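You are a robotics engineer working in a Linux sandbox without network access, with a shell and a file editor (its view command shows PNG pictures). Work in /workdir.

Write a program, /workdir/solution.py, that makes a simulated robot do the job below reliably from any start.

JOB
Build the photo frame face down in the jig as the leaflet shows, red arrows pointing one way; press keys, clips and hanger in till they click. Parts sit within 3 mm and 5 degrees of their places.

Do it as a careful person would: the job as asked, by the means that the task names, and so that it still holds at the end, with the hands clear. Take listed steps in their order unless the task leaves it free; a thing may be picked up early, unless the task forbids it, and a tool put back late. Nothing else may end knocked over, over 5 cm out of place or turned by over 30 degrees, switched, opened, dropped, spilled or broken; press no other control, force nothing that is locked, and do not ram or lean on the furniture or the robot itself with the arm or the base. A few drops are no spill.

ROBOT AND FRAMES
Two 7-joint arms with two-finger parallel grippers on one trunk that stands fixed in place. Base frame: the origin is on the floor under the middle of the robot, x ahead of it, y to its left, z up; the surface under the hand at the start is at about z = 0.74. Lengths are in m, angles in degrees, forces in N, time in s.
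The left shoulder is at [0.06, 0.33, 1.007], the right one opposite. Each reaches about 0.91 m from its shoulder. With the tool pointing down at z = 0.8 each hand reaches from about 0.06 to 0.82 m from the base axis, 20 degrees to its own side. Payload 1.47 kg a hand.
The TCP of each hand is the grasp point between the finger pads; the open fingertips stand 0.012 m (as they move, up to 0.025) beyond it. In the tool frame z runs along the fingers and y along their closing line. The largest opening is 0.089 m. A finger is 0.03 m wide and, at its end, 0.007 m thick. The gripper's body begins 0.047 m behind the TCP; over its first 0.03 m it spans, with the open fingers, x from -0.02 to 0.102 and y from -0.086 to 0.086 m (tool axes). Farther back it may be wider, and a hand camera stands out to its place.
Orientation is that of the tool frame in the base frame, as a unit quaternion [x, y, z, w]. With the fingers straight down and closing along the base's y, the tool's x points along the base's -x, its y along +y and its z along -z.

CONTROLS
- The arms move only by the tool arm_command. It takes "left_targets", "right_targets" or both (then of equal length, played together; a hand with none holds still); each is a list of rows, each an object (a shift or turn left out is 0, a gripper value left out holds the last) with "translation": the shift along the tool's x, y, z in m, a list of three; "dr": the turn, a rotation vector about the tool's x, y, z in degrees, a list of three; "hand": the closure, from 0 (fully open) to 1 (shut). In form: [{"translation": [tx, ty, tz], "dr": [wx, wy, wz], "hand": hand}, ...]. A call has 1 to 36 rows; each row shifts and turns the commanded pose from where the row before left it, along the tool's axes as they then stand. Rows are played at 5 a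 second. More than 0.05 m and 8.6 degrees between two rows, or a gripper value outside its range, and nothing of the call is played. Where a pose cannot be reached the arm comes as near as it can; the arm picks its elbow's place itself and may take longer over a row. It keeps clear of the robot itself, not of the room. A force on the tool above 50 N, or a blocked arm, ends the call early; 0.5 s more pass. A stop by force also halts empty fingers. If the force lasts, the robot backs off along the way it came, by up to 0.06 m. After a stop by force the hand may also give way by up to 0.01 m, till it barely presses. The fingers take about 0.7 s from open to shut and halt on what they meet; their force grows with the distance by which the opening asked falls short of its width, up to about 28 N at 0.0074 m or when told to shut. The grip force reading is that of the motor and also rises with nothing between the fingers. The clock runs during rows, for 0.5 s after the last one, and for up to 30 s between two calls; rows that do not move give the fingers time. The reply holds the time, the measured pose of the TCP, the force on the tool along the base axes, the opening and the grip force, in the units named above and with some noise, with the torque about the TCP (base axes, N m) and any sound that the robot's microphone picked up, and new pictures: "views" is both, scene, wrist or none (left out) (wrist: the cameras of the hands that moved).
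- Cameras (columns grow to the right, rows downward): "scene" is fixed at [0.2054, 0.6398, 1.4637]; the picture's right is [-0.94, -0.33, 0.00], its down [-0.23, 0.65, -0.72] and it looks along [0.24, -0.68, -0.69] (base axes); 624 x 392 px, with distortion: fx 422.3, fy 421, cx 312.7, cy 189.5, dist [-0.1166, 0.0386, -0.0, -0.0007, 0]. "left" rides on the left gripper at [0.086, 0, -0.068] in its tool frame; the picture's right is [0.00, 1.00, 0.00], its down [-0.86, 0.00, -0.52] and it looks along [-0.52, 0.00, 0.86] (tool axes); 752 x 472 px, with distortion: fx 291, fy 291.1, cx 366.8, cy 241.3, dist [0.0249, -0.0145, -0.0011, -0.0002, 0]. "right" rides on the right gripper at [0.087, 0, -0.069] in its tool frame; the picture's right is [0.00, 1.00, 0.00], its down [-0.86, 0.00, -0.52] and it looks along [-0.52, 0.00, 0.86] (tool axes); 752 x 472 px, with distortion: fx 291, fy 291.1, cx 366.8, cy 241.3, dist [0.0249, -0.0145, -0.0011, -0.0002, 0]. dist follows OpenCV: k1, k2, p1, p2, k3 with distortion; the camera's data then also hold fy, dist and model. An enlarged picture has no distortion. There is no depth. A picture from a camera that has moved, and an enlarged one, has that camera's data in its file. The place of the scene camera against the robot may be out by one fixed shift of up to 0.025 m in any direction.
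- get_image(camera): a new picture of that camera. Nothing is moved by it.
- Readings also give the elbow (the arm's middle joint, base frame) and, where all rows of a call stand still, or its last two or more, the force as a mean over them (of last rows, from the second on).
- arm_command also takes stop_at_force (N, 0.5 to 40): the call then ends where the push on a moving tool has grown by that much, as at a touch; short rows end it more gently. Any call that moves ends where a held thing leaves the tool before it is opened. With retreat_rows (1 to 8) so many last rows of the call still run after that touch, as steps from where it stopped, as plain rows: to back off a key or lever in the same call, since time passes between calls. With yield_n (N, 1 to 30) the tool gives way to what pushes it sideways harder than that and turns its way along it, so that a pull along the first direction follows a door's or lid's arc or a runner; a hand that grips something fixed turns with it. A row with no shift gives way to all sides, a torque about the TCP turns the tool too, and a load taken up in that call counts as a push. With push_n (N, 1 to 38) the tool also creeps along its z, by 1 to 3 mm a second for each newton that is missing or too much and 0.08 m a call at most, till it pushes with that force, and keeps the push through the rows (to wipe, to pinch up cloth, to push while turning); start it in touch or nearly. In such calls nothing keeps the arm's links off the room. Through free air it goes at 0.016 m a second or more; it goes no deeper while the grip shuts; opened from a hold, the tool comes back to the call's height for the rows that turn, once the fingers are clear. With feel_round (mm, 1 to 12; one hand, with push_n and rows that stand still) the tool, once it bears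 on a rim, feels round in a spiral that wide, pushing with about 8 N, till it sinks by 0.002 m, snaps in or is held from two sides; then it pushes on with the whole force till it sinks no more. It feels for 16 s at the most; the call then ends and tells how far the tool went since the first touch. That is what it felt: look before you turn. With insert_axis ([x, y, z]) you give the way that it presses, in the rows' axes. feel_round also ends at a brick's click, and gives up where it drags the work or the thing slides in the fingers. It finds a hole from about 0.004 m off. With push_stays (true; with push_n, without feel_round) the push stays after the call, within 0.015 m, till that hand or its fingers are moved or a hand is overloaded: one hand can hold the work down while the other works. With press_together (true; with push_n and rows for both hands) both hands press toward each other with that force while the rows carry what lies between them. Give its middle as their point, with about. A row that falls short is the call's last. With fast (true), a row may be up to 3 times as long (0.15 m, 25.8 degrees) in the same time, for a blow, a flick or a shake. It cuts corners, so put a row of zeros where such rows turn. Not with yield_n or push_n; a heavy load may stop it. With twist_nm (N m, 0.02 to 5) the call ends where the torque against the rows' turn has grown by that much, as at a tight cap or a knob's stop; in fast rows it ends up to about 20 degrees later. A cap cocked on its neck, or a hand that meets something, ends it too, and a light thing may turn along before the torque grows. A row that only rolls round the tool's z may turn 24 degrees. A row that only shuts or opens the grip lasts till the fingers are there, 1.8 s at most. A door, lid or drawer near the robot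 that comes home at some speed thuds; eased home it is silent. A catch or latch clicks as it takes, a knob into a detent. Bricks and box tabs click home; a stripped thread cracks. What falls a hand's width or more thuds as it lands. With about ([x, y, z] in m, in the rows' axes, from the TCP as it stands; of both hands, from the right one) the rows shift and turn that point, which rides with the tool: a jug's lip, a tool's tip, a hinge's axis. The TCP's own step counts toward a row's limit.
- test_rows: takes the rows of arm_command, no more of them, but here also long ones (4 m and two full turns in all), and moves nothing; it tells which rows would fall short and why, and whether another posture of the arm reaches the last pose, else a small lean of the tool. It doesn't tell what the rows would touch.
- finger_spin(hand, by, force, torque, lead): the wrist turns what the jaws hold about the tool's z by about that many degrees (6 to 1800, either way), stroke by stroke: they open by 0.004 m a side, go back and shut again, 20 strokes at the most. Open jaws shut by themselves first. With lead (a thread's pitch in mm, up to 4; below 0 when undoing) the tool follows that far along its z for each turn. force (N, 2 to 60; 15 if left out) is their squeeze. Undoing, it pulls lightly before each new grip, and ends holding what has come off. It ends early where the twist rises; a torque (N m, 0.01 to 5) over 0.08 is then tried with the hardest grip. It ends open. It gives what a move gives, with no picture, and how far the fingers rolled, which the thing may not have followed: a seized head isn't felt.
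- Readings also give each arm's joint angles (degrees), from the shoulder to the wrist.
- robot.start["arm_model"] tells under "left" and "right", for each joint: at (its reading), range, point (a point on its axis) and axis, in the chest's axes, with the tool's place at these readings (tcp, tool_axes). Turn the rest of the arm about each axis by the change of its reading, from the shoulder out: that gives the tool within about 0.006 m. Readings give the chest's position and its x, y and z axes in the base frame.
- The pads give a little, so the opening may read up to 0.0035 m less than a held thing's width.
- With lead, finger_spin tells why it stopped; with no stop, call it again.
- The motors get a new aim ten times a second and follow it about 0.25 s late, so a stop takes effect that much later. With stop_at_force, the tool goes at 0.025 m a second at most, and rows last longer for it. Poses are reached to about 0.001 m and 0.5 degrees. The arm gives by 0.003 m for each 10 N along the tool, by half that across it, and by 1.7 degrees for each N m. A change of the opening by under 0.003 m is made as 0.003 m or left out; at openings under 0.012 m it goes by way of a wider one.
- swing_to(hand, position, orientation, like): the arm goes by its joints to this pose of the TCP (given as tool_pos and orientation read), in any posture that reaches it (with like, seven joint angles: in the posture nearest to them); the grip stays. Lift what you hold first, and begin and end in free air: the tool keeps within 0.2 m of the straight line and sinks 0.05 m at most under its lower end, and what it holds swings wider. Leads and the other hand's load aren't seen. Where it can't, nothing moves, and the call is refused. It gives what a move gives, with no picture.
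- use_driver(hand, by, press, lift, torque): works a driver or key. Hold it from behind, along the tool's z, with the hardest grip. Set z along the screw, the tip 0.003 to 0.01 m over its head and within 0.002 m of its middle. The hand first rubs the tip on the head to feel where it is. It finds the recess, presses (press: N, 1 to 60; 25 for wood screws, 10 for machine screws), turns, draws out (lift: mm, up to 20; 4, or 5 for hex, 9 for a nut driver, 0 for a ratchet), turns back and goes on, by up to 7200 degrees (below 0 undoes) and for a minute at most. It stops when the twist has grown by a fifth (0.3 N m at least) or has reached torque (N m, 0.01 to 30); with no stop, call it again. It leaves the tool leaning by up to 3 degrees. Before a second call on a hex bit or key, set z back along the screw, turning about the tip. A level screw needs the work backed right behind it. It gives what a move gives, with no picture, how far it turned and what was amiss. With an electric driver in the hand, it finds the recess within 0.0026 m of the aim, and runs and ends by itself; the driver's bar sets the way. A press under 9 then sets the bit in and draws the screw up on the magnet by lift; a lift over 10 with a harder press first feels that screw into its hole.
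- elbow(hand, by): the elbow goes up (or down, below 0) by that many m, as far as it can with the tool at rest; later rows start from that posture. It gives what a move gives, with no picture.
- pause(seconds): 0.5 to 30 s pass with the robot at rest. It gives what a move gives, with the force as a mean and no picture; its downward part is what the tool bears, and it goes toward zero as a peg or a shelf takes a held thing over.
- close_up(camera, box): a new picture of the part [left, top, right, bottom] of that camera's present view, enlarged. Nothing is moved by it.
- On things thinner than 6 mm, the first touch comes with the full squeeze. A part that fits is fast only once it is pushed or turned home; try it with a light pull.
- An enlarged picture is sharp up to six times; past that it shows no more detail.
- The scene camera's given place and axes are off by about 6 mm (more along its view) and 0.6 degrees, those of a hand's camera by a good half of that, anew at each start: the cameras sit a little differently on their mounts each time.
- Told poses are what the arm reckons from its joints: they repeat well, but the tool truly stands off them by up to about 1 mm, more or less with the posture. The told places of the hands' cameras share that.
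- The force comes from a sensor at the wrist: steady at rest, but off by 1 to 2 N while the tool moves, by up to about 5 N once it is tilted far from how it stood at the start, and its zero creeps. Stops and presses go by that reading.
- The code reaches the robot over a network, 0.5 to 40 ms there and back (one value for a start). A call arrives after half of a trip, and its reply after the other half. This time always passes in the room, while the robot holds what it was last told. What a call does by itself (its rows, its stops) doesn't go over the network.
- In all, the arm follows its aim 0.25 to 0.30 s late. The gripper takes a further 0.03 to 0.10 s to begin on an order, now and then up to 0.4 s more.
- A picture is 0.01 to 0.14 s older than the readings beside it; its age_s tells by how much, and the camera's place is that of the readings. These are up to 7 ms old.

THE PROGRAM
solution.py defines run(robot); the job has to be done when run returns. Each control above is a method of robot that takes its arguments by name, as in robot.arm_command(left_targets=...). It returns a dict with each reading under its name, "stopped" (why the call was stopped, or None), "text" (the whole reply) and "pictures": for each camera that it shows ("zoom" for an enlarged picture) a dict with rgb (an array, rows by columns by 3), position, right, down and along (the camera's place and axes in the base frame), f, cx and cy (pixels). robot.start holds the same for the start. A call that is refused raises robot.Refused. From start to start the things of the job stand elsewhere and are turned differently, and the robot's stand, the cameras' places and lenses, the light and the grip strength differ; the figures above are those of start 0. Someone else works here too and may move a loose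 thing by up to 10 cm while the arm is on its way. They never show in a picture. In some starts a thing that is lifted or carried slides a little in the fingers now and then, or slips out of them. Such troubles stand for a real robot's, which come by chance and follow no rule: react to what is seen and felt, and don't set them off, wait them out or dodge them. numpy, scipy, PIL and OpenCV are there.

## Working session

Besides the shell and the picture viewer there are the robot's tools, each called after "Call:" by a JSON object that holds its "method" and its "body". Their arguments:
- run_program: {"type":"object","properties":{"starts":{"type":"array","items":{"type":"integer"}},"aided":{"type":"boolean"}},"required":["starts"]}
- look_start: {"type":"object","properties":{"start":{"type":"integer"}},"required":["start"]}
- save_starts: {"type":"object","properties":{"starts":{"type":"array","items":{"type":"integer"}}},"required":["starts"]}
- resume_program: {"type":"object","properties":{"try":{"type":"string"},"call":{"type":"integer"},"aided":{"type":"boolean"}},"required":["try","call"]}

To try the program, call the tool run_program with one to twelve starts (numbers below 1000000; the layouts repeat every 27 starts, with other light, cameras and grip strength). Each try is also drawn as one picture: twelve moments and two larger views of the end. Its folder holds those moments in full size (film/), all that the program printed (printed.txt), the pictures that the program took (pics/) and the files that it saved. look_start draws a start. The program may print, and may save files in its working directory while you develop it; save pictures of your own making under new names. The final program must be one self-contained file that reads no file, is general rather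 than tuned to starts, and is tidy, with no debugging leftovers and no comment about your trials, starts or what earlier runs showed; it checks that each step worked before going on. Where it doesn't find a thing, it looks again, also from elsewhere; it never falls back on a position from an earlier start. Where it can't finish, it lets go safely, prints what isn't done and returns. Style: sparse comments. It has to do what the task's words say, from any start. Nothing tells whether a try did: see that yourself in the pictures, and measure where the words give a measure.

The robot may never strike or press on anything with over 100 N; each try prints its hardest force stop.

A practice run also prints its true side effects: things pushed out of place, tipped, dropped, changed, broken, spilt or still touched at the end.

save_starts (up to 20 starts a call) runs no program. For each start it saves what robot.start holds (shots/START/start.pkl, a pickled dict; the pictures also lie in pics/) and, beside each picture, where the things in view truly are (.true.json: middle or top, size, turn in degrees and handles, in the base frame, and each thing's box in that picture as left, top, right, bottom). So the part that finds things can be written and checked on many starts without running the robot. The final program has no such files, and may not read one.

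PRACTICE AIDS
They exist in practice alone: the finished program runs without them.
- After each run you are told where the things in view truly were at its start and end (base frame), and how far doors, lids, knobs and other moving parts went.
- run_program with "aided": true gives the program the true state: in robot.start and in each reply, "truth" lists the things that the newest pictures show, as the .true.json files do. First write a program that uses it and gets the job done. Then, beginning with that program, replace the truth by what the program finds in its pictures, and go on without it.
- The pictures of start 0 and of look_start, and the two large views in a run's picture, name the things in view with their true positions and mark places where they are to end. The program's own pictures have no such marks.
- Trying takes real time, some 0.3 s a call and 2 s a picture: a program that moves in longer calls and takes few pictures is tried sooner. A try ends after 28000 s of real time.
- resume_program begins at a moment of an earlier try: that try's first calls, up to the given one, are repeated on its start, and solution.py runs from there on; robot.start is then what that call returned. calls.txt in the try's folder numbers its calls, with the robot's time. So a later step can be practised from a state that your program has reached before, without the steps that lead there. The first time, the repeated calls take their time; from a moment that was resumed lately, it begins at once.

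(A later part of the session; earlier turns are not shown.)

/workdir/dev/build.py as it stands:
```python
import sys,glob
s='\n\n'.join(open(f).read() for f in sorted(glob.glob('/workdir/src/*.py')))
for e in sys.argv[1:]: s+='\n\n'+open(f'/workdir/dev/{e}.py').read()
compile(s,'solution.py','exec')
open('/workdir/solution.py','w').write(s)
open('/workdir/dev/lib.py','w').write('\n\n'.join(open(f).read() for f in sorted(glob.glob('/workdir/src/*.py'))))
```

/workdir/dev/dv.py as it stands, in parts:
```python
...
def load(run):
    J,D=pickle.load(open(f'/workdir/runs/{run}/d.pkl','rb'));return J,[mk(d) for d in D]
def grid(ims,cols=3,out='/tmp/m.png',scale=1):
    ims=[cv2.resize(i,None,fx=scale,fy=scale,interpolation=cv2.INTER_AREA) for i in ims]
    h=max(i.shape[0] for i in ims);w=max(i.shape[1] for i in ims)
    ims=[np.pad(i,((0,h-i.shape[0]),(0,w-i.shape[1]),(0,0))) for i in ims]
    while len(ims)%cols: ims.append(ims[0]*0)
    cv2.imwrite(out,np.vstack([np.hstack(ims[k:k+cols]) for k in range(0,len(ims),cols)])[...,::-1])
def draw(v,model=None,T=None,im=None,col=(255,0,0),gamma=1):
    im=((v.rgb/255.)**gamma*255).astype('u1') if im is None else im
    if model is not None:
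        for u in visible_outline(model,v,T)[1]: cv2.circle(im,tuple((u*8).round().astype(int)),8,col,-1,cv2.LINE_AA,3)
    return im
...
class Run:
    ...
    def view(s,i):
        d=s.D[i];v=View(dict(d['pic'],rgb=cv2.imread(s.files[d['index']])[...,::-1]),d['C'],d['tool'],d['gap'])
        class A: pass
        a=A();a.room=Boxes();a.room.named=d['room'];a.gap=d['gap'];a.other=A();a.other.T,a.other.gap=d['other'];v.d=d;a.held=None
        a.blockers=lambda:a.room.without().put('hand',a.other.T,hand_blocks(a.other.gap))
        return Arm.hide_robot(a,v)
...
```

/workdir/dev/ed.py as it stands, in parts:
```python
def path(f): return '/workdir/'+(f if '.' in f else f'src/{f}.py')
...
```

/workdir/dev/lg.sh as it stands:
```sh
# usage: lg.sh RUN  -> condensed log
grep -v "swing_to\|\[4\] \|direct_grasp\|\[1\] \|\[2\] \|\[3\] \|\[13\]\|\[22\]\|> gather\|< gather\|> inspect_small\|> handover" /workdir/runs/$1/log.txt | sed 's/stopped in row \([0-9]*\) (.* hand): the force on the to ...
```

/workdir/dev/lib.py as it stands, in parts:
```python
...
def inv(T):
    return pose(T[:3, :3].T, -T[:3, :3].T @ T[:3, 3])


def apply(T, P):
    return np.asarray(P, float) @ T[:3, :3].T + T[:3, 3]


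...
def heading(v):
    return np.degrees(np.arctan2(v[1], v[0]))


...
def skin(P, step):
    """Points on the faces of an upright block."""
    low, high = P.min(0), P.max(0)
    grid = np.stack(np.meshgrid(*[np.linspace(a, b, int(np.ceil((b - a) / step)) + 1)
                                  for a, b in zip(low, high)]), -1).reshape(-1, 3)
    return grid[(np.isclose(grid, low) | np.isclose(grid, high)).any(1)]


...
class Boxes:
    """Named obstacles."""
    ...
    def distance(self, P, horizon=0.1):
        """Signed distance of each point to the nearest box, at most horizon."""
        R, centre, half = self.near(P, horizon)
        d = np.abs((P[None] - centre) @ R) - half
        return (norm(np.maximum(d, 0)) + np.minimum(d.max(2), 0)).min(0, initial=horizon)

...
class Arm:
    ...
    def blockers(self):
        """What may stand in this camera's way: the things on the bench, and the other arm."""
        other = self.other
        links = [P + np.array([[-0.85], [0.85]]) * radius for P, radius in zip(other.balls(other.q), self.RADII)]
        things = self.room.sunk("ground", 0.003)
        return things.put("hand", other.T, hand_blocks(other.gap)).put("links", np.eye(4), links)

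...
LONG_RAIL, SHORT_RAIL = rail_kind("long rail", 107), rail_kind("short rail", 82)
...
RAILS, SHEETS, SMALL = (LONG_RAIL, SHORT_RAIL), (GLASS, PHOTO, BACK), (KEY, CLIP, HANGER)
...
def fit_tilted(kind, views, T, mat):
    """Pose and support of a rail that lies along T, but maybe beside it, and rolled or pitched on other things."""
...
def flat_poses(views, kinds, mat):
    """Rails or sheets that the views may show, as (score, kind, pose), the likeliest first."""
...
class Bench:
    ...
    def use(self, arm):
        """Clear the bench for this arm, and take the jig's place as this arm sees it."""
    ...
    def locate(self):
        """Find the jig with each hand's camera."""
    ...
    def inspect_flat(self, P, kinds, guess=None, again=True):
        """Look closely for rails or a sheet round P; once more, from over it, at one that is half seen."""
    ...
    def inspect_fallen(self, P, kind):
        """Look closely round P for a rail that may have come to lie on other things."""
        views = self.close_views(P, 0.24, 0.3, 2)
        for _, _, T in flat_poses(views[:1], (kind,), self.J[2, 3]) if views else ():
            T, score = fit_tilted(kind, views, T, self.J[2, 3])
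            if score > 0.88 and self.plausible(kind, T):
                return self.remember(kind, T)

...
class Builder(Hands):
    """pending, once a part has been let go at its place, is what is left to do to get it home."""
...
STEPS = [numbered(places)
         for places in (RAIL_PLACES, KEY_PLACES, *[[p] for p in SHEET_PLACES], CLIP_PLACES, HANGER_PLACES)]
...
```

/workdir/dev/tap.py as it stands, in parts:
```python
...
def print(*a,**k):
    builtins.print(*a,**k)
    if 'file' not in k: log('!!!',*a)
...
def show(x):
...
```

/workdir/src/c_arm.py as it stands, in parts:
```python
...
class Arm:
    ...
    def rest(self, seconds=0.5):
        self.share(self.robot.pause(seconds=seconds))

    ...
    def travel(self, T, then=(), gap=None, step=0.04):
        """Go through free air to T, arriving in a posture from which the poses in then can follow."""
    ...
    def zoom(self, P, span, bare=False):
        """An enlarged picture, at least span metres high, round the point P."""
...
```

```bash
cd /workdir; ls runs | tail -16; ls runs/038_start218; bash dev/lg.sh 038_start218 | tail -70
```

```text
035_start212
036_start212
037_start203
038_start216
038_start218
038_start219
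038_start220
038_start227
038_start230
038_start231
038_start235
038_start236
038_start237
038_start238
038_start239
039_start216
calls.txt
d.pkl
f.pkl
film.png
log.txt
printed.txt
solution.py
 < inspect_small <key [-180. 442. -3.] up [0. -1. -0.] > 2.2s
> pick #138 <long rail [9. 165. 11.] up [-0. -0.01 1. ] > <G left w30.0 1.79 z[0. 0. -1.] in[-0. 3. 38.67]>
 fit0 long rail [v38 v39] 0.99 [-0.24 0.31 0.13] [0.11 -0.29 0.01] 
 # 150 l [3.5] [454.3 85.9 787.6] [0.0, 0.1, 0.1] 0.036 
 shut 0.0301 [-0.2 0.3 1. ]
 # 154 l [12] [453.5 86.7 796. ] [-0.5, 0.1, -0.3] 0.0301 
> put_rail #155 left T[0. -64. 10.]
 fit1 marks [v40 v41] 0.90 [-0.18 0.44 0.37] [0. -0.01 -0.05] 
 fit8 long rail [v42] 0.96 [0.57 -0.18 0.2 ] [-0.46 -0.13 -0.14] 
 # 168 l [5] [444.2 -151.1 810.1] [-0.3, -0.1, -0.6] 0.0301 
 # 169 l [5] [444.5 -148.6 807.9] [0.0, 0.0, -0.5] 0.0301 
 # 170 l [5] [444.2 -148.8 796.6] [0.2, 0.0, 0.3] 0.0301 STOP16
< put_rail True 0.3s
> pick #173 <long rail [-34. 446. 11.] up [0. -0.01 1. ] > <G left w30.0 1.83 z[0. 0. -1.] in[-0. 3. 38.67]>
 fit9 long rail [v43 v44] 0.97 [-0.5 -0.3 0.1] [-0.05 0.25 -0.03] 
 # 186 l [3.5] [409. 362. 786.9] [0.0, -0.3, 0.7] 0.036 
 shut 0.0301 [-0.9 -0.3 1.5]
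 # 190 l [12] [409. 361. 795.9] [0.0, 0.0, -0.5] 0.0301 
> put_rail #191 left T[0. 64. 10.]
 # 192 l [] [401. 163.6 839.1] [-0.1, 0.1, 0.3] 0.0 stopped in row 12 (left hand): the held thing left the tool
!!! Looking again: the long rail slipped out.
> inspect_fallen #193 [-41. 245. 25.] long rail
< inspect_fallen None 21.3s
 > inspect_flat #204 [-45. 276. 20.] [long rail short rail]
 > inspect_flat #215 [-191. 270. 20.] [long rail short rail]
 > inspect_flat #222 [-38. 275. 17.] [long rail short rail]
 < inspect_flat None 3.8s
 > inspect_flat #249 [-144. 583. 7.] [long rail short rail]
 > inspect_flat #255 [-172. 577. 8.] [long rail short rail]
 < inspect_flat None 4.1s
 > inspect_flat #261 [-247. 417. 7.] [long rail short rail]
 > inspect_flat #269 [-244. 443. -0.] [long rail short rail]
 < inspect_flat None 5.5s
 > inspect_flat #297 [-40. 278. 14.] [long rail short rail]
 > inspect_flat #303 [-24. 317. 13.] [long rail short rail]
 > inspect_flat #309 [-45. 277. 28.] [long rail short rail]
 < inspect_flat None 4.1s
 > inspect_flat #323 [-125. 17. 6.] [long rail short rail]
 > inspect_flat #336 [313. 662. 7.] [long rail short rail]
 > inspect_flat #340 [371. 699. 8.] [long rail short rail]
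 > inspect_flat #340 [308. 701. 8.] [long rail short rail]
 > inspect_flat #347 [-146. 577. 6.] [long rail short rail]
 > inspect_flat #362 [-239. -237. 10.] [long rail short rail]
 > inspect_flat #370 [-238. -143. 12.] [long rail short rail]
 > inspect_flat #379 [-259. -197. 4.] [long rail short rail]
 > inspect_flat #388 [-245. -169. 4.] [long rail short rail]
 < inspect_flat None 3.3s
 < inspect_flat None 6.5s
 > inspect_flat #407 [46. -433. 20.] [long rail short rail]
 > inspect_flat #413 [46. -422. -5.] [long rail short rail]
 < inspect_flat None 4.8s
 > inspect_flat #423 [-34. 300. 20.] [long rail short rail]
 > inspect_flat #429 [-45. 277. 27.] [long rail short rail]
 < inspect_flat None 4.9s
 > inspect_flat #435 [-260. 173. 3.] [long rail short rail]
 > inspect_flat #443 [-257. 264. 16.] [long rail short rail]
 < inspect_flat None 5.5s
 > inspect_flat #453 [-58. 92. 6.] [long rail short rail]
 > inspect_flat #463 [-240. 306. 10.] [long rail short rail]
 > inspect_flat #473 [-256. 213. 12.] [long rail short rail]
 < inspect_flat None 5.4s
 > inspect_flat #479 [-79. 232. 9.] [long rail short rail]
 > inspect_flat #487 [-44. 277. 28.] [long rail short rail]
 < inspect_flat None 4.2s
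 > inspect_flat #511 [-121. -14. 6.] [long rail short rail]
 > inspect_flat #525 [-172. 585. 7.] [long rail short rail]
 > inspect_flat #539 [-69. -414. 4.] [long rail short rail]
!!! Stopped: no long rail is to be seen.
!!! Not done: long rail 2, short rail 3, short rail 4, key 1, key 2, key 3, key 4, glass, photo, back, clip 1, clip 2, clip 3, clip 4, hanger.
!!! calls 551 pics 140 t 1115 cpu 164 real 1045
```

```bash
cd /workdir; cat > dev/e20.py <<'E'
def _run(robot):
    CAP[0]=robot.start['time']+400
    b=Builder(robot);b.home.update(list(STEPS[0].items())[:1]);b.locate();b.stocked=True
    P=apply(b.J,[-.041,.245,.025])
    b.inspect_fallen(P,LONG_RAIL)
    b.inspect_flat(apply(b.J,[-.045,.276,.020]),RAILS)
    print([show(p) for p in b.loose])
E
python3 dev/build.py tap e20; sed -n 188,196p runs/038_start218/calls.txt; cp -r src src_ctx10
```

```text
188 338.8 s arm_command
189 340.4 s arm_command
190 343.9 s arm_command
191 345.4 s arm_command
192 348.3 s arm_command
193 349.3 s pause
194 351.2 s arm_command
195 352.3 s pause
196 352.3 s close_up
```

View /workdir/runs/038_start218/film.png

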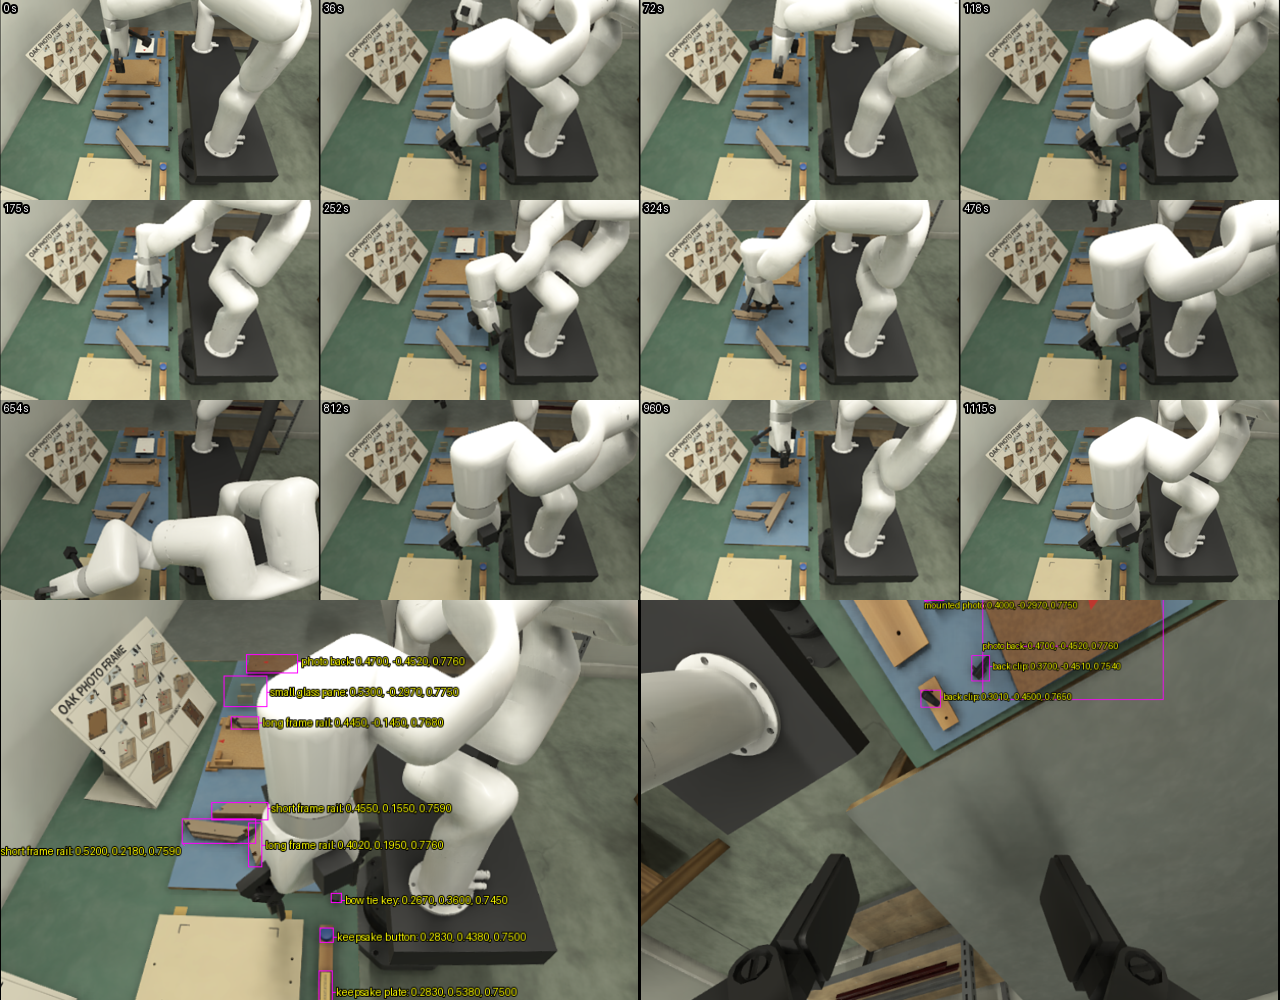

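Call:
{"method": "resume_program", "body": {"try": "038_start218", "call": 193}}

```text
start 218: the program ran to its end; ended at 412 s after 41 calls; force stops 0; side effects: none; picture: runs/040_start218/film.png
truly, at the start (base frame, m): short frame rail middle [0.455, 0.155, 0.759], turned 0.0 degrees; long frame rail middle [0.455, 0.083, 0.759], turned 0.0 degrees; short frame rail middle [0.52, 0.218, 0.759], turned 173.0 degrees; long frame rail middle [0.412, 0.364, 0.759], turned 130.0 degrees; small glass pane middle [0.53, -0.297, 0.775], turned 0.0 degrees; mounted photo middle [0.4, -0.297, 0.775], turned 0.0 degrees; photo back middle [0.47, -0.452, 0.776], turned -90.0 degrees; bow tie key middle [0.336, 0.136, 0.755], turned -129.0 degrees; back clip middle [0.258, -0.034, 0.746], turned -180.0 degrees; bow tie key middle [0.267, 0.36, 0.745], turned -9.0 degrees; back clip middle [0.37, -0.451, 0.754], turned -58.0 degrees; bow tie key middle [0.253, 0.267, 0.746], turned 113.0 degrees; back clip middle [0.434, -0.208, 0.754], turned -96.0 degrees; bow tie key middle [0.337, 0.238, 0.755], turned 15.0 degrees; back clip middle [0.301, -0.452, 0.764], turned 20.0 degrees; toothed brass hanger middle [0.247, -0.205, 0.744], turned -125.0 degrees
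truly, at the end (base frame, m): short frame rail middle [0.455, 0.155, 0.759], turned 0.0 degrees; long frame rail middle [0.445, -0.145, 0.768], turned 180.0 degrees; short frame rail middle [0.52, 0.218, 0.759], turned 173.0 degrees; long frame rail middle [0.402, 0.195, 0.776], turned 69.0 degrees; small glass pane middle [0.53, -0.297, 0.775], turned 0.0 degrees; mounted photo middle [0.4, -0.297, 0.775], turned 0.0 degrees; photo back middle [0.47, -0.452, 0.776], turned -90.0 degrees; bow tie key middle [0.336, 0.136, 0.755], turned -129.0 degrees; back clip middle [0.258, -0.034, 0.746], turned -180.0 degrees; bow tie key middle [0.267, 0.36, 0.745], turned -9.0 degrees; back clip middle [0.37, -0.451, 0.754], turned -58.0 degrees; bow tie key middle [0.253, 0.267, 0.746], turned 113.0 degrees; back clip middle [0.434, -0.208, 0.754], turned -96.0 degrees; bow tie key middle [0.337, 0.238, 0.755], turned 15.0 degrees; back clip middle [0.301, -0.45, 0.765], turned 20.0 degrees; toothed brass hanger middle [0.247, -0.205, 0.744], turned -125.0 degrees
['<long rail [-43. 277.  27.] up [-0.15 -0.07  0.99] >', '<short rail [  9. 237.  11.] up [-0.   -0.01  1.  ] >']
calls 41 pics 15 t 412 cpu 10 real 274
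```

```bash
cd /workdir; cat runs/040_start218/log.txt | grep -v swing_to | cut -c1-200; ls runs/040_start218/pics | grep png; python3 - <<'E'
import sys;sys.path.insert(0,'dev')
from dv import *
r=Run('040_start218')
n=len(r.D);print(n)
grid([draw(r.view(i)) for i in range(n-4,n)],2,scale=.8)
E
```

```text
> locate #2
 > calibrate #8
 < calibrate True 0.1s
 > calibrate #21
 < calibrate True 0.1s
> inspect_fallen #29 [-41. 245.  25.] long rail
< inspect_fallen <long rail [-43. 277.  27.] up [-0.15 -0.07  0.99] > 5.1s
> inspect_flat #35 [-45. 276.  20.] [long rail short rail]
!!! ['<long rail [-43. 277.  27.] up [-0.15 -0.07  0.99] >', '<short rail [  9. 237.  11.] up [-0.   -0.01  1.  ] >']
!!! calls 41 pics 15 t 412 cpu 10 real 274
230_left.png
231_right.png
234_left.png
239_zoom.png
240_zoom.png
243_right.png
246_right.png
253_zoom.png
254_zoom.png
257_left.png
260_left.png
263_zoom.png
266_zoom.png
270_zoom.png
273_zoom.png
13
```

View /tmp/m.png

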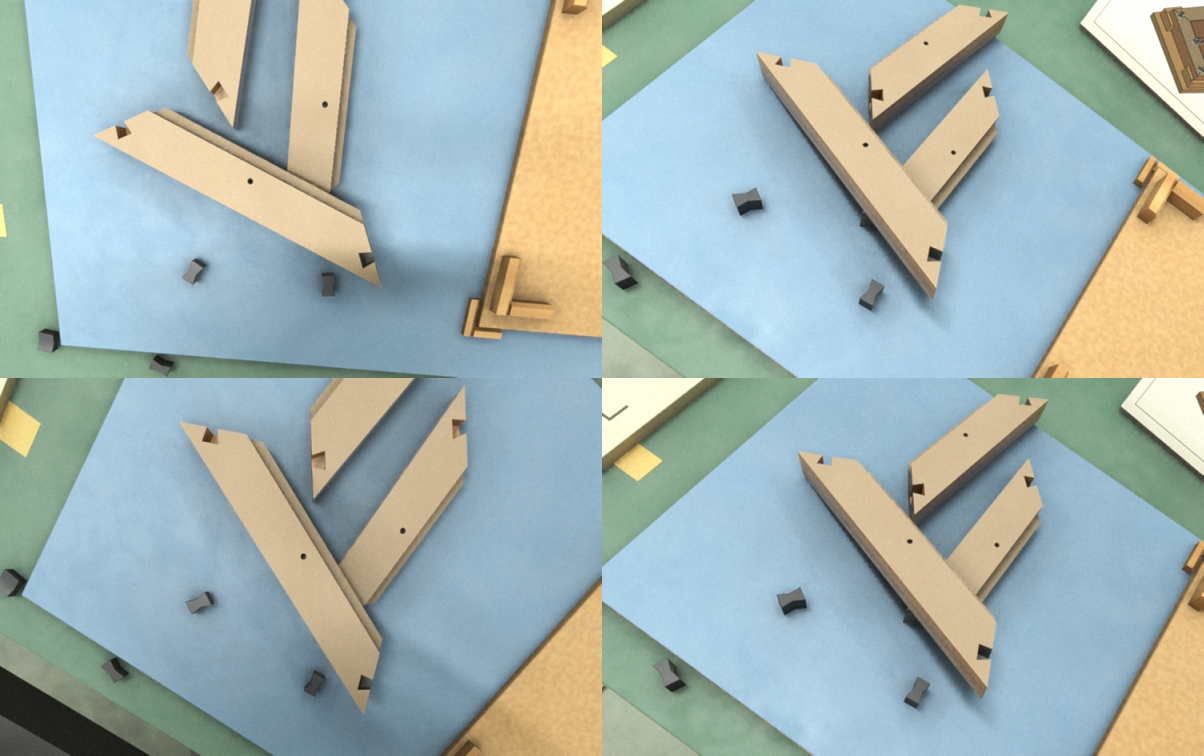

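```bash
cd /workdir; cat src/d_parts.py | sed -n 1,148p; cat > dev/t2.py <<'E'
import sys;sys.path.insert(0,'/workdir/dev')
from dv import *
r=Run('040_start218');n=len(r.D)
J0,D0,_=pickle.load(open('/workdir/runs/038_start218/d.pkl','rb'))
d=[d for d in D0 if d['call']>193][0];print(d['call'],[k[:20] for k in d['room']])
room=Boxes();room.named=d['room']
for pair in ((n-4,n-3),(n-2,n-1)):
    vs=[r.view(i) for i in pair]
    for v in vs:
        v.blockers.named.update(room.named)
    J=r.extra
    for sc,k,T in flat_poses(vs[:1],(LONG_RAIL,),J[2,3]):
        S,s=fit_tilted(LONG_RAIL,vs,T,J[2,3])
        sunk=room.distance(apply(S,k.skin[::len(k.skin)//300]))<-0.0025
        print(round(sc,2),(apply(inv(J)@T,k.middle)*1000).round(),round(s,2),(apply(inv(J)@S,k.middle)*1000).round(),S[2,:3],'sunk',sunk.mean().round(3))
E
python3 dev/t2.py
```

```text
# ---------------------------------------------------------------- the kit (sizes in mm)

def at(x=0, y=0, z=0, yaw=0):
    return pose(turn(EZ, yaw), np.array([x, y, z]) * MM)


def arc(radius, centre=(0, 0), span=(0, 330), count=12):
    a = np.radians(np.linspace(*span, count))
    return np.column_stack([np.cos(a), np.sin(a)]) * radius + centre


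def level(outline, z):
    return ring(np.column_stack([outline, np.full(len(outline), z)]) * MM)


def oblong(x, y):
    return np.array([[x[0], y[0]], [x[1], y[0]], [x[1], y[1]], [x[0], y[1]]], float)


def rounded(x, y, z, radius):
    spans = np.array([x, y, z], float)
    return np.vstack([block(*(spans + np.outer(1 - keep, [radius, -radius]))) for keep in np.eye(3)])


def pin(radius, length, x=0):
    return np.vstack([prism(arc(radius, (x, 0)), 1 - length, 0), prism(arc(radius / 2, (x, 0)), -length, -1)])


def quarters(P):
    return [P * [i, j, 1] for i in (1, -1) for j in (1, -1)]


def surface(P, step):
    points = []
    for a, b, c in P[ConvexHull(P).simplices]:
        n = int(np.ceil(max(norm(b - a), norm(c - a), norm(c - b)) / step))
        u, v = np.array([(i, j) for i in range(n + 1) for j in range(n + 1 - i)]).T[:, :, None] / n
        points.append(a + u * (b - a) + v * (c - a))
    points = np.vstack(points)
    return np.vstack([P, points[np.unique(np.round(points / step), axis=0, return_index=True)[1]]])


class Grip:
    """A way to close on the points P along an axis; patch is what the pads can bear on."""

    def __init__(self, axis, P, worth=0.0):
        self.axis, self.width, self.worth = axis, np.ptp(P @ axis), worth
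        self.patch = P - np.outer(P @ axis - (P @ axis).min() - self.width / 2, axis)
        self.centre = self.patch.mean(0)


def faces(axis, x, y, z, worth=0.0):
    """The grip on those two faces of a block that lie across the axis."""
    grip = Grip(axis, block(x, y, z), worth)
    grip.patch = skin(grip.patch.round(7), max(0.001, np.ptp(grip.patch) / 60))
    return grip


class Kind:
    """A kind of part; twins are the turns that leave it looking the same."""

    def __init__(self, name, pieces, grips=(), twins=(), shade=None, edges=None, boxes=None):
        self.name, self.grips, self.shade = name, grips, shade
        self.solid = Solid(pieces, shade)
        self.model = self.solid if edges is None else Wire(np.vstack(edges), shade)
        self.rim = None if edges is None else edges[0][:, 0, :2] / MM
        self.boxes = boxes or pieces
        self.twins = [np.eye(4)] + [pose(turn(axis, 180)) for axis in twins]
        self.middle = (self.solid.points.min(0) + self.solid.points.max(0)) / 2
        self.size = np.ptp(self.solid.points, axis=0)
        self.skin = np.vstack([surface(P, 0.003 if edges else 0.001) for P in self.solid.pieces])


def rail_kind(name, half):
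    def strip(y, z):
        return prism([(s * (half - 18 + v), v) for v in y for s in (1, -1)], *z)
    along, across = np.array([[1, 1], [-1, 1]]) / np.sqrt(2)
    notch = np.array([-3.33 * along, -5.3 * along + 8.2 * across, 5.3 * along + 8.2 * across, 3.33 * along])
    end = np.vstack([(half - 30, -12), notch + (half - 15, 3), (half, 18)])
    pieces = [strip((-6, 18), (0, 20)), strip((-12, -6), (4, 20)), strip((-18, -12), (7, 12))]
    return Kind(name, pieces, [faces(EY, (31 - half, half - 31), (-12, 18), (12.5, 20))],
                edges=[level(np.vstack([end, end[::-1] * [-1, 1]]), 20), level(arc(1.9, (0, -3)), 20)],
                boxes=pieces[1:] + [strip((y, y + 8), (0, 20)) for y in (-6, 2, 10)])


def sheet_kind(name, thickness, arrow=None, holes=(), shade=None):
    edges = [oblong((-76, 76), (-51, 51))] + [arc(1.85, hole) for hole in holes]
    if arrow is not None:
        edges.append([(arrow + 8, 0), (arrow - 8, 8), (arrow - 8, -8)])
    kind = Kind(name, [block((-76, 76), (-51, 51), (0, thickness))], twins=[EZ] if arrow is None else [],
                shade=shade, edges=[level(e, thickness) for e in edges])
    kind.arrow = arrow
    return kind


def landmarks(segments):
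    """Holes count threefold, as no other edge can be taken for theirs."""
    holes = segments[norm(segments[:, 0] - segments[:, 1]) < 0.0012]
    return Wire(np.vstack([segments, holes, holes]))


LONG_RAIL, SHORT_RAIL = rail_kind("long rail", 107), rail_kind("short rail", 82)
GLASS, PHOTO = sheet_kind("glass", 2, shade="clear"), sheet_kind("photo", 2, 55)
BACK = sheet_kind("back", 3.5, 23, [(50.5, 18), (50.5, -18)])
KEY = Kind("key", [prism([(0, 2.85), (0, -2.85), (x, 4.83), (x, -4.83)], -5.85, 5.85) for x in (7.9, -7.9)],
           [faces(EX, (-7.9, 7.9), (-4.83, 4.83), (-5.85, 5.85), 0.1),
            faces(EY, (-7.9, 7.9), (-4.83, 4.83), (-5.85, 5.85), -0.1)], [EX, EY, EZ], "dark")
KEY.grips[1].patch = KEY.grips[1].patch[np.abs(KEY.grips[1].patch[:, 0]) > 0.0075]
CLIP = Kind("clip", [prism(np.vstack([arc(np.array([5.35, 4.6]), (0, -1.4), (180, 360), 9),
                                      arc(np.array([4.15, 3.6]), (0, 16.6), (0, 180), 9)]), 0, 2),
                     rounded((-2.47, 2.47), (-4.9, 8.95), (1.5, 9.9), 0.5), pin(1.7, 7)],
            [faces(EX, (-2.47, 2.47), (-4.5, 8.5), (2.5, 9.5), 0.1), faces(EY, (-2, 2), (-4.9, 8.95), (2.5, 9.5)),
             faces(EY, (-0.3, 0.3), (-1.7, 1.7), (-6, -0.5), 0.1), faces(EX, (-1.7, 1.7), (-0.3, 0.3), (-6, -0.5)),
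             faces(EY, (-1.5, 1.5), (-6, 20.2), (0, 2)), faces(EX, (-5.3, 5.3), (-2, 2), (0, 2), -0.3)], shade="dark")
HANGER = Kind("hanger", [block((-23, 23), (-4.5, 4.5), (0, 0.8)), rounded((-12, 12), (-4, 4), (0.3, 6.9), 0.6),
                         pin(1.6, 3, 18), pin(1.6, 3, -18)],
              [faces(EY, (-11.5, 11.5), (-4, 4), (1.2, 6.4), 0.2), faces(EX, (-12, 12), (-3.5, 3.5), (1.2, 6.4)),
               faces(EX, (-23, 23), (-4.5, 4.5), (0, 0.8)), faces(EY, (-23, 23), (-4.5, 4.5), (0, 0.8))], [EZ], "brass")
RAILS, SHEETS, SMALL = (LONG_RAIL, SHORT_RAIL), (GLASS, PHOTO, BACK), (KEY, CLIP, HANGER)

# Places in the jig's frame (on the mat under its middle, x along its arrow), in the leaflet's order.
RAIL_PLACES = [(LONG_RAIL, at(0, -64, 10, 180)), (LONG_RAIL, at(0, 64, 10, 0)),
               (SHORT_RAIL, at(89, 0, 10, -90)), (SHORT_RAIL, at(-89, 0, 10, 90))]
KEY_PLACES = [(KEY, at(92 * i, 67 * j, 24, -45 * i * j)) for i in (1, -1) for j in (-1, 1)]
SHEET_PLACES = [(GLASS, at(z=22)), (PHOTO, at(z=24)), (BACK, at(z=26))]
CLIP_PLACES = [(CLIP, T @ at(0, -3, 20, 180)) for _, T in RAIL_PLACES]
HANGER_PLACES = [(HANGER, at(50.5, 0, 29.5, 90))]
FRAME_EDGES = landmarks(np.vstack([apply(T, kind.model.segments) for kind, T in RAIL_PLACES]))
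BACK_MARKS = landmarks(apply(SHEET_PLACES[2][1], BACK.model.segments[4:]))

JIG_BLOCKS = (quarters(block((107.35, 117.4), (50.3, 92.4), (10, 22)))
              + quarters(block((75.3, 107.4), (82.35, 92.4), (10, 22))))
JIG_EDGES = Wire(np.vstack(quarters(np.array([
    [[110.4, 50.3, 22], [110.4, 82, 22]], [[117.4, 50.3, 22], [117.4, 92.4, 22]],
    [[107.35, 50.3, 19], [107.35, 82, 19]], [[110.4, 50.3, 22], [117.4, 50.3, 22]],
    [[75.3, 85.4, 22], [107, 85.4, 22]], [[75.3, 92.4, 22], [117.4, 92.4, 22]],
    [[75.3, 82.35, 19], [107, 82.35, 19]], [[75.3, 85.4, 22], [75.3, 92.4, 22]]]) * MM)))
MAT = (-180, 150), (-430, 430)
JIG_PLATE = (-132, 132), (-97, 97)
HOLDERS = [((-164, -116), (-319, -135.5)), ((-152, -128), (-410, -350))]
RESTS = {GLASS: at(85, -215, 25, 90), PHOTO: at(-45, -215, 25, 90), BACK: at(25, -370, 25, 0)}
GROUND = [block((-700, 900), (-1500, 1500), (-200, -8.5)), block(*MAT, (-50, 0))]
BARS = [apply(T, block((25 * s, 34.5 * s), (-21.5, 21.5), (-27, 0))) for T in RESTS.values() for s in (1, -1)]
STOPS = quarters(block((132, 143), (70, 108), (-20, 10))) + quarters(block((105, 143), (97, 108), (-20, 10)))
FIXTURES = [block(*plate, (-20, 10)) for plate in [JIG_PLATE] + HOLDERS] + JIG_BLOCKS + STOPS + BARS
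STORES = {kind: np.array([x, y, 5]) * MM for kind, (x, y) in {
    LONG_RAIL: (0, 270), SHORT_RAIL: (0, 270), KEY: (-100, 250), GLASS: (85, -215), PHOTO: (-45, -215),
    BACK: (25, -370), CLIP: (-110, -230), HANGER: (-110, -350)}.items()}
196 ['leaflet', 'ground', 'fixtures', '<<run_path>.Part obj', '<<run_path>.Part obj', '<<run_path>.Part obj', '<<run_path>.Part obj', '<<run_path>.Part obj', '<<run_path>.Part obj', '<<run_path>.Part obj', '<<run_path>.Part obj', '<<run_path>.Part obj', 'long rail 1']
0.93 [-46. 277.  20.] 0.96 [-43. 277.  27.] [-0.15 -0.07  0.99] sunk 0.0
0.54 [ 52. 243.  11.] 0.42 [ 50. 243.   9.] [ 0.04 -0.01  1.  ] sunk 0.071
0.54 [-26.  83.   7.] 0.59 [ 15. 117.  21.] [-0.   -0.82  0.57] sunk 0.0
0.47 [-78. 199.  15.] 0.55 [-77. 230.   2.] [-0.09  0.65  0.75] sunk 0.347
0.32 [69. 83.  9.] 0.41 [ 48. 115.  15.] [ 0.02 -0.82  0.57] sunk 0.032
0.59 [ 47. 243.  11.] 0.51 [ 29. 237.  11.] [-0.01 -0.01  1.  ] sunk 0.0
0.55 [-44. 279.   9.] 0.97 [-43. 277.  27.] [-0.15 -0.07  0.99] sunk 0.0
0.48 [-17. 363.  13.] 0.54 [-24. 326.  22.] [-0.15 -0.12  0.98] sunk 0.013
0.41 [-36.  88.   7.] 0.67 [ -5. 117.  19.] [ 0.01 -0.8   0.59] sunk 0.0
0.27 [56. 90.  8.] 0.43 [ 18. 105.  -2.] [-0.02 -0.84  0.54] sunk 0.421
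```

```bash
cd /workdir; python3 - <<'E'
import sys;sys.path.insert(0,'/workdir/dev')
from dv import *
J0,D0,_=pickle.load(open('/workdir/runs/038_start218/d.pkl','rb'))
ds=[d for d in D0 if 193<d['call']<=204]
for d in ds: print(d['call'],d['arm'],d['gap'],d['tool'].round(3).tolist(),d['pic'])
open('/workdir/dev/e21.py','w').write('''def _run(robot):
    CAP[0]=robot.start['time']+400
    b=Builder(robot);b.home.update(list(STEPS[0].items())[:1]);b.locate();b.stocked=True
    P=apply(b.J,[-.041,.245,.025]);arm=b.arms[0];b.use(arm)
    for T in %s:
        arm.travel(np.array(T));arm.rest();arm.zoom(P,0.24)
'''%[d['tool'].tolist() for d in ds])
E
python3 dev/build.py tap e21; sed -n 193,206p runs/038_start218/calls.txt; grep -n "def zoom" -A22 src/c_arm.py;  grep -n "def vantage" -A25 src/c_arm.py
```

```text
196 left 0.0887 [[0.414, 0.906, 0.087, 0.373], [0.887, -0.423, 0.187, 0.098], [0.206, -0.001, -0.979, 0.985], [0.0, 0.0, 0.0, 1.0]] {'f': 529.4, 'cx': 376.3, 'cy': 420.9}
200 left 0.0887 [[-0.596, 0.68, 0.427, 0.323], [0.802, 0.476, 0.361, 0.062], [0.042, 0.558, -0.829, 0.955], [0.0, 0.0, 0.0, 1.0]] {'f': 529.4, 'cx': 376.3, 'cy': 418.2}
204 left 0.0887 [[-0.081, 0.996, -0.023, 0.409], [0.974, 0.084, 0.208, 0.092], [0.21, -0.006, -0.978, 1.025], [0.0, 0.0, 0.0, 1.0]] {'f': 534.6, 'cx': 374.5, 'cy': 420.0}
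193 349.3 s pause
194 351.2 s arm_command
195 352.3 s pause
196 352.3 s close_up
197 360.2 s arm_command
198 361.9 s arm_command
199 362.9 s pause
200 362.9 s close_up
201 391.9 s arm_command
202 394.5 s arm_command
203 395.5 s pause
204 395.5 s close_up
205 397.9 s arm_command
206 398.9 s pause
509:    def zoom(self, P, span, bare=False):
510-        """An enlarged picture, at least span metres high, round the point P."""
511-        d = apply(inv(self.T @ self.true_mount), P)
512-        size = np.array(self.lens["rgb"].shape[1::-1])
513-        times = np.clip(size[1] * d[2] ** 2 / (self.lens["f"] * span * norm(d)), 1.05, 6)
514-        half = size / times / 2
515-        middle = np.clip(d[:2] / d[2] * self.lens["f"] + [self.lens["cx"], self.lens["cy"]], half, size - half)
516-        box = [int(round(v)) for v in (*(middle - half), *(middle + half))]
517-        view = self.view_of(self.robot.close_up(camera=self.name, box=box)["pictures"]["zoom"])
518-        return view if bare else self.hide_robot(view)
519-
520-    def eye_pose(self, P, sight, distance, camera_side, slant=20):
521-        """Tool pose whose camera sees P along sight, the fingers slant degrees off that line."""
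522-        sight = unit(sight)
523-        R = axes(np.cross(sight, turn(EZ, camera_side)[:, 0]), sight) @ turn(EY, slant)
524-        return pose(R, P - sight * distance - R @ self.true_mount[:3, 3])
525-
526-    def vantage(self, P, sight, distance):
527-        """Bring the camera to where it sees P along sight; tells whether the arm got there."""
528-        poses = [self.eye_pose(P, sight, distance, side, slant) for slant in (12, 33) for side in range(5, 360, 30)]
529-        poses.sort(key=lambda T: angle(T, self.T) / 150 + 2 * T[2, 2])
530-        options = []
531-        for T in poses:
526:    def vantage(self, P, sight, distance):
527-        """Bring the camera to where it sees P along sight; tells whether the arm got there."""
528-        poses = [self.eye_pose(P, sight, distance, side, slant) for slant in (12, 33) for side in range(5, 360, 30)]
529-        poses.sort(key=lambda T: angle(T, self.T) / 150 + 2 * T[2, 2])
530-        options = []
531-        for T in poses:
532-            q = self.posture_for([T]) if T[2, 2] < -0.6 and (distance < 0.2 or sight @ T[:3, 2] > 0.95) else None
533-            if q is not None and self.clear(q, T, OPEN, 0.015):
534-                options.append((self.strain(q) + angle(T, self.T) / 200 + T[2, 2], T))
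535-                if len(options) == 4 or self.strain(q) < 0.1:
536-                    break
537-        for _, T in sorted(options, key=lambda option: option[0]):
538-            try:
539-                self.travel(T, gap=OPEN)
540-            except NoWay:
541-                continue
542-            self.rest()
543-            return True
544-        return False
545-
546-    def calibrate(self):
547-        """Find how the camera truly sits on the hand, from the open fingers in its picture."""
548-        views = []
549-        for side in (1, -1):
550-            tip = apply(self.T, [0.002, side * (self.gap / 2 + 0.002), fingertip(self.gap) - 0.004])
551-            view = self.zoom(tip, 0.038, bare=True)
```

Call:
{"method": "resume_program", "body": {"try": "038_start218", "call": 193}}

```text
start 218: the program ran to its end; ended at 421 s after 40 calls; force stops 0; side effects: none; picture: runs/041_start218/film.png
truly, at the start (base frame, m): short frame rail middle [0.455, 0.155, 0.759], turned 0.0 degrees; long frame rail middle [0.455, 0.083, 0.759], turned 0.0 degrees; short frame rail middle [0.52, 0.218, 0.759], turned 173.0 degrees; long frame rail middle [0.412, 0.364, 0.759], turned 130.0 degrees; small glass pane middle [0.53, -0.297, 0.775], turned 0.0 degrees; mounted photo middle [0.4, -0.297, 0.775], turned 0.0 degrees; photo back middle [0.47, -0.452, 0.776], turned -90.0 degrees; bow tie key middle [0.336, 0.136, 0.755], turned -129.0 degrees; back clip middle [0.258, -0.034, 0.746], turned -180.0 degrees; bow tie key middle [0.267, 0.36, 0.745], turned -9.0 degrees; back clip middle [0.37, -0.451, 0.754], turned -58.0 degrees; bow tie key middle [0.253, 0.267, 0.746], turned 113.0 degrees; back clip middle [0.434,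 -0.208, 0.754], turned -96.0 degrees; bow tie key middle [0.337, 0.238, 0.755], turned 15.0 degrees; back clip middle [0.301, -0.452, 0.764], turned 20.0 degrees; toothed brass hanger middle [0.247, -0.205, 0.744], turned -125.0 degrees
truly, at the end (base frame, m): short frame rail middle [0.455, 0.155, 0.759], turned 0.0 degrees; long frame rail middle [0.445, -0.145, 0.768], turned 180.0 degrees; short frame rail middle [0.52, 0.218, 0.759], turned 173.0 degrees; long frame rail middle [0.402, 0.195, 0.776], turned 69.0 degrees; small glass pane middle [0.53, -0.297, 0.775], turned 0.0 degrees; mounted photo middle [0.4, -0.297, 0.775], turned 0.0 degrees; photo back middle [0.47, -0.452, 0.776], turned -90.0 degrees; bow tie key middle [0.336, 0.136, 0.755], turned -129.0 degrees; back clip middle [0.258, -0.034, 0.746], turned -180.0 degrees; bow tie key middle [0.267, 0.36, 0.745], turned -9.0 degrees; back clip middle [0.37, -0.451, 0.754], turned -58.0 degrees; bow tie key middle [0.253, 0.267, 0.746], turned 113.0 degrees; back clip middle [0.434, -0.208, 0.754], turned -96.0 degrees; bow tie key middle [0.337, 0.238, 0.755], turned 15.0 degrees; back clip middle [0.301, -0.45, 0.765], turned 20.0 degrees; toothed brass hanger middle [0.247, -0.205, 0.744], turned -125.0 degrees
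calls 40 pics 14 t 420 cpu 4 real 57
```

```bash
cd /workdir; cat > dev/t2.py <<'E'
import sys;sys.path.insert(0,'/workdir/dev')
from dv import *
r=Run('041_start218');n=len(r.D)
J0,D0,_=pickle.load(open('/workdir/runs/038_start218/d.pkl','rb'))
d=[d for d in D0 if d['call']>193][0]
room=Boxes();room.named=d['room'];ims=[]
for pair in ((n-3,n-2),):
    vs=[r.view(i) for i in pair]
    for v in vs:
        v.blockers.named.update(room.named)
    J=r.extra
    for sc,k,T in flat_poses(vs[:1],(LONG_RAIL,),J[2,3]):
        S,s=fit_tilted(LONG_RAIL,vs,T,J[2,3])
        sunk=room.distance(apply(S,k.skin[::len(k.skin)//300]))<-0.0025
        print(round(sc,2),(apply(inv(J)@T,k.middle)*1000).round(),round(heading(T[:,0])),round(s,2),(apply(inv(J)@S,k.middle)*1000).round(),round(heading(S[:,0])),S[2,:3],'sunk',sunk.mean().round(3))
        if len(ims)<4: ims+=[draw(v,k.model,S,draw(v,k.model,T,col=(0,255,255))) for v in vs]
grid(ims,2,scale=.8)
E
python3 dev/t2.py
```

```text
0.8 [-47. 276.  13.] 68 0.86 [-43. 277.  28.] 68 [-0.15 -0.07  0.99] sunk 0.0
0.62 [-16. 237.  12.] 0 0.58 [-16. 237.  12.] 0 [-0.    0.01  1.  ] sunk 0.003
0.59 [100. 298.  10.] 173 0.49 [100. 298.  11.] 173 [ 0.01 -0.05  1.  ] sunk 0.003
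0.57 [26. 84.  6.] -1 0.59 [ 44. 117.  14.] 178 [ 0.13 -0.78  0.61] sunk 0.122
0.44 [-21. 353.  14.] -112 0.51 [-28. 315.  24.] 68 [-0.15 -0.13  0.98] sunk 0.0
```

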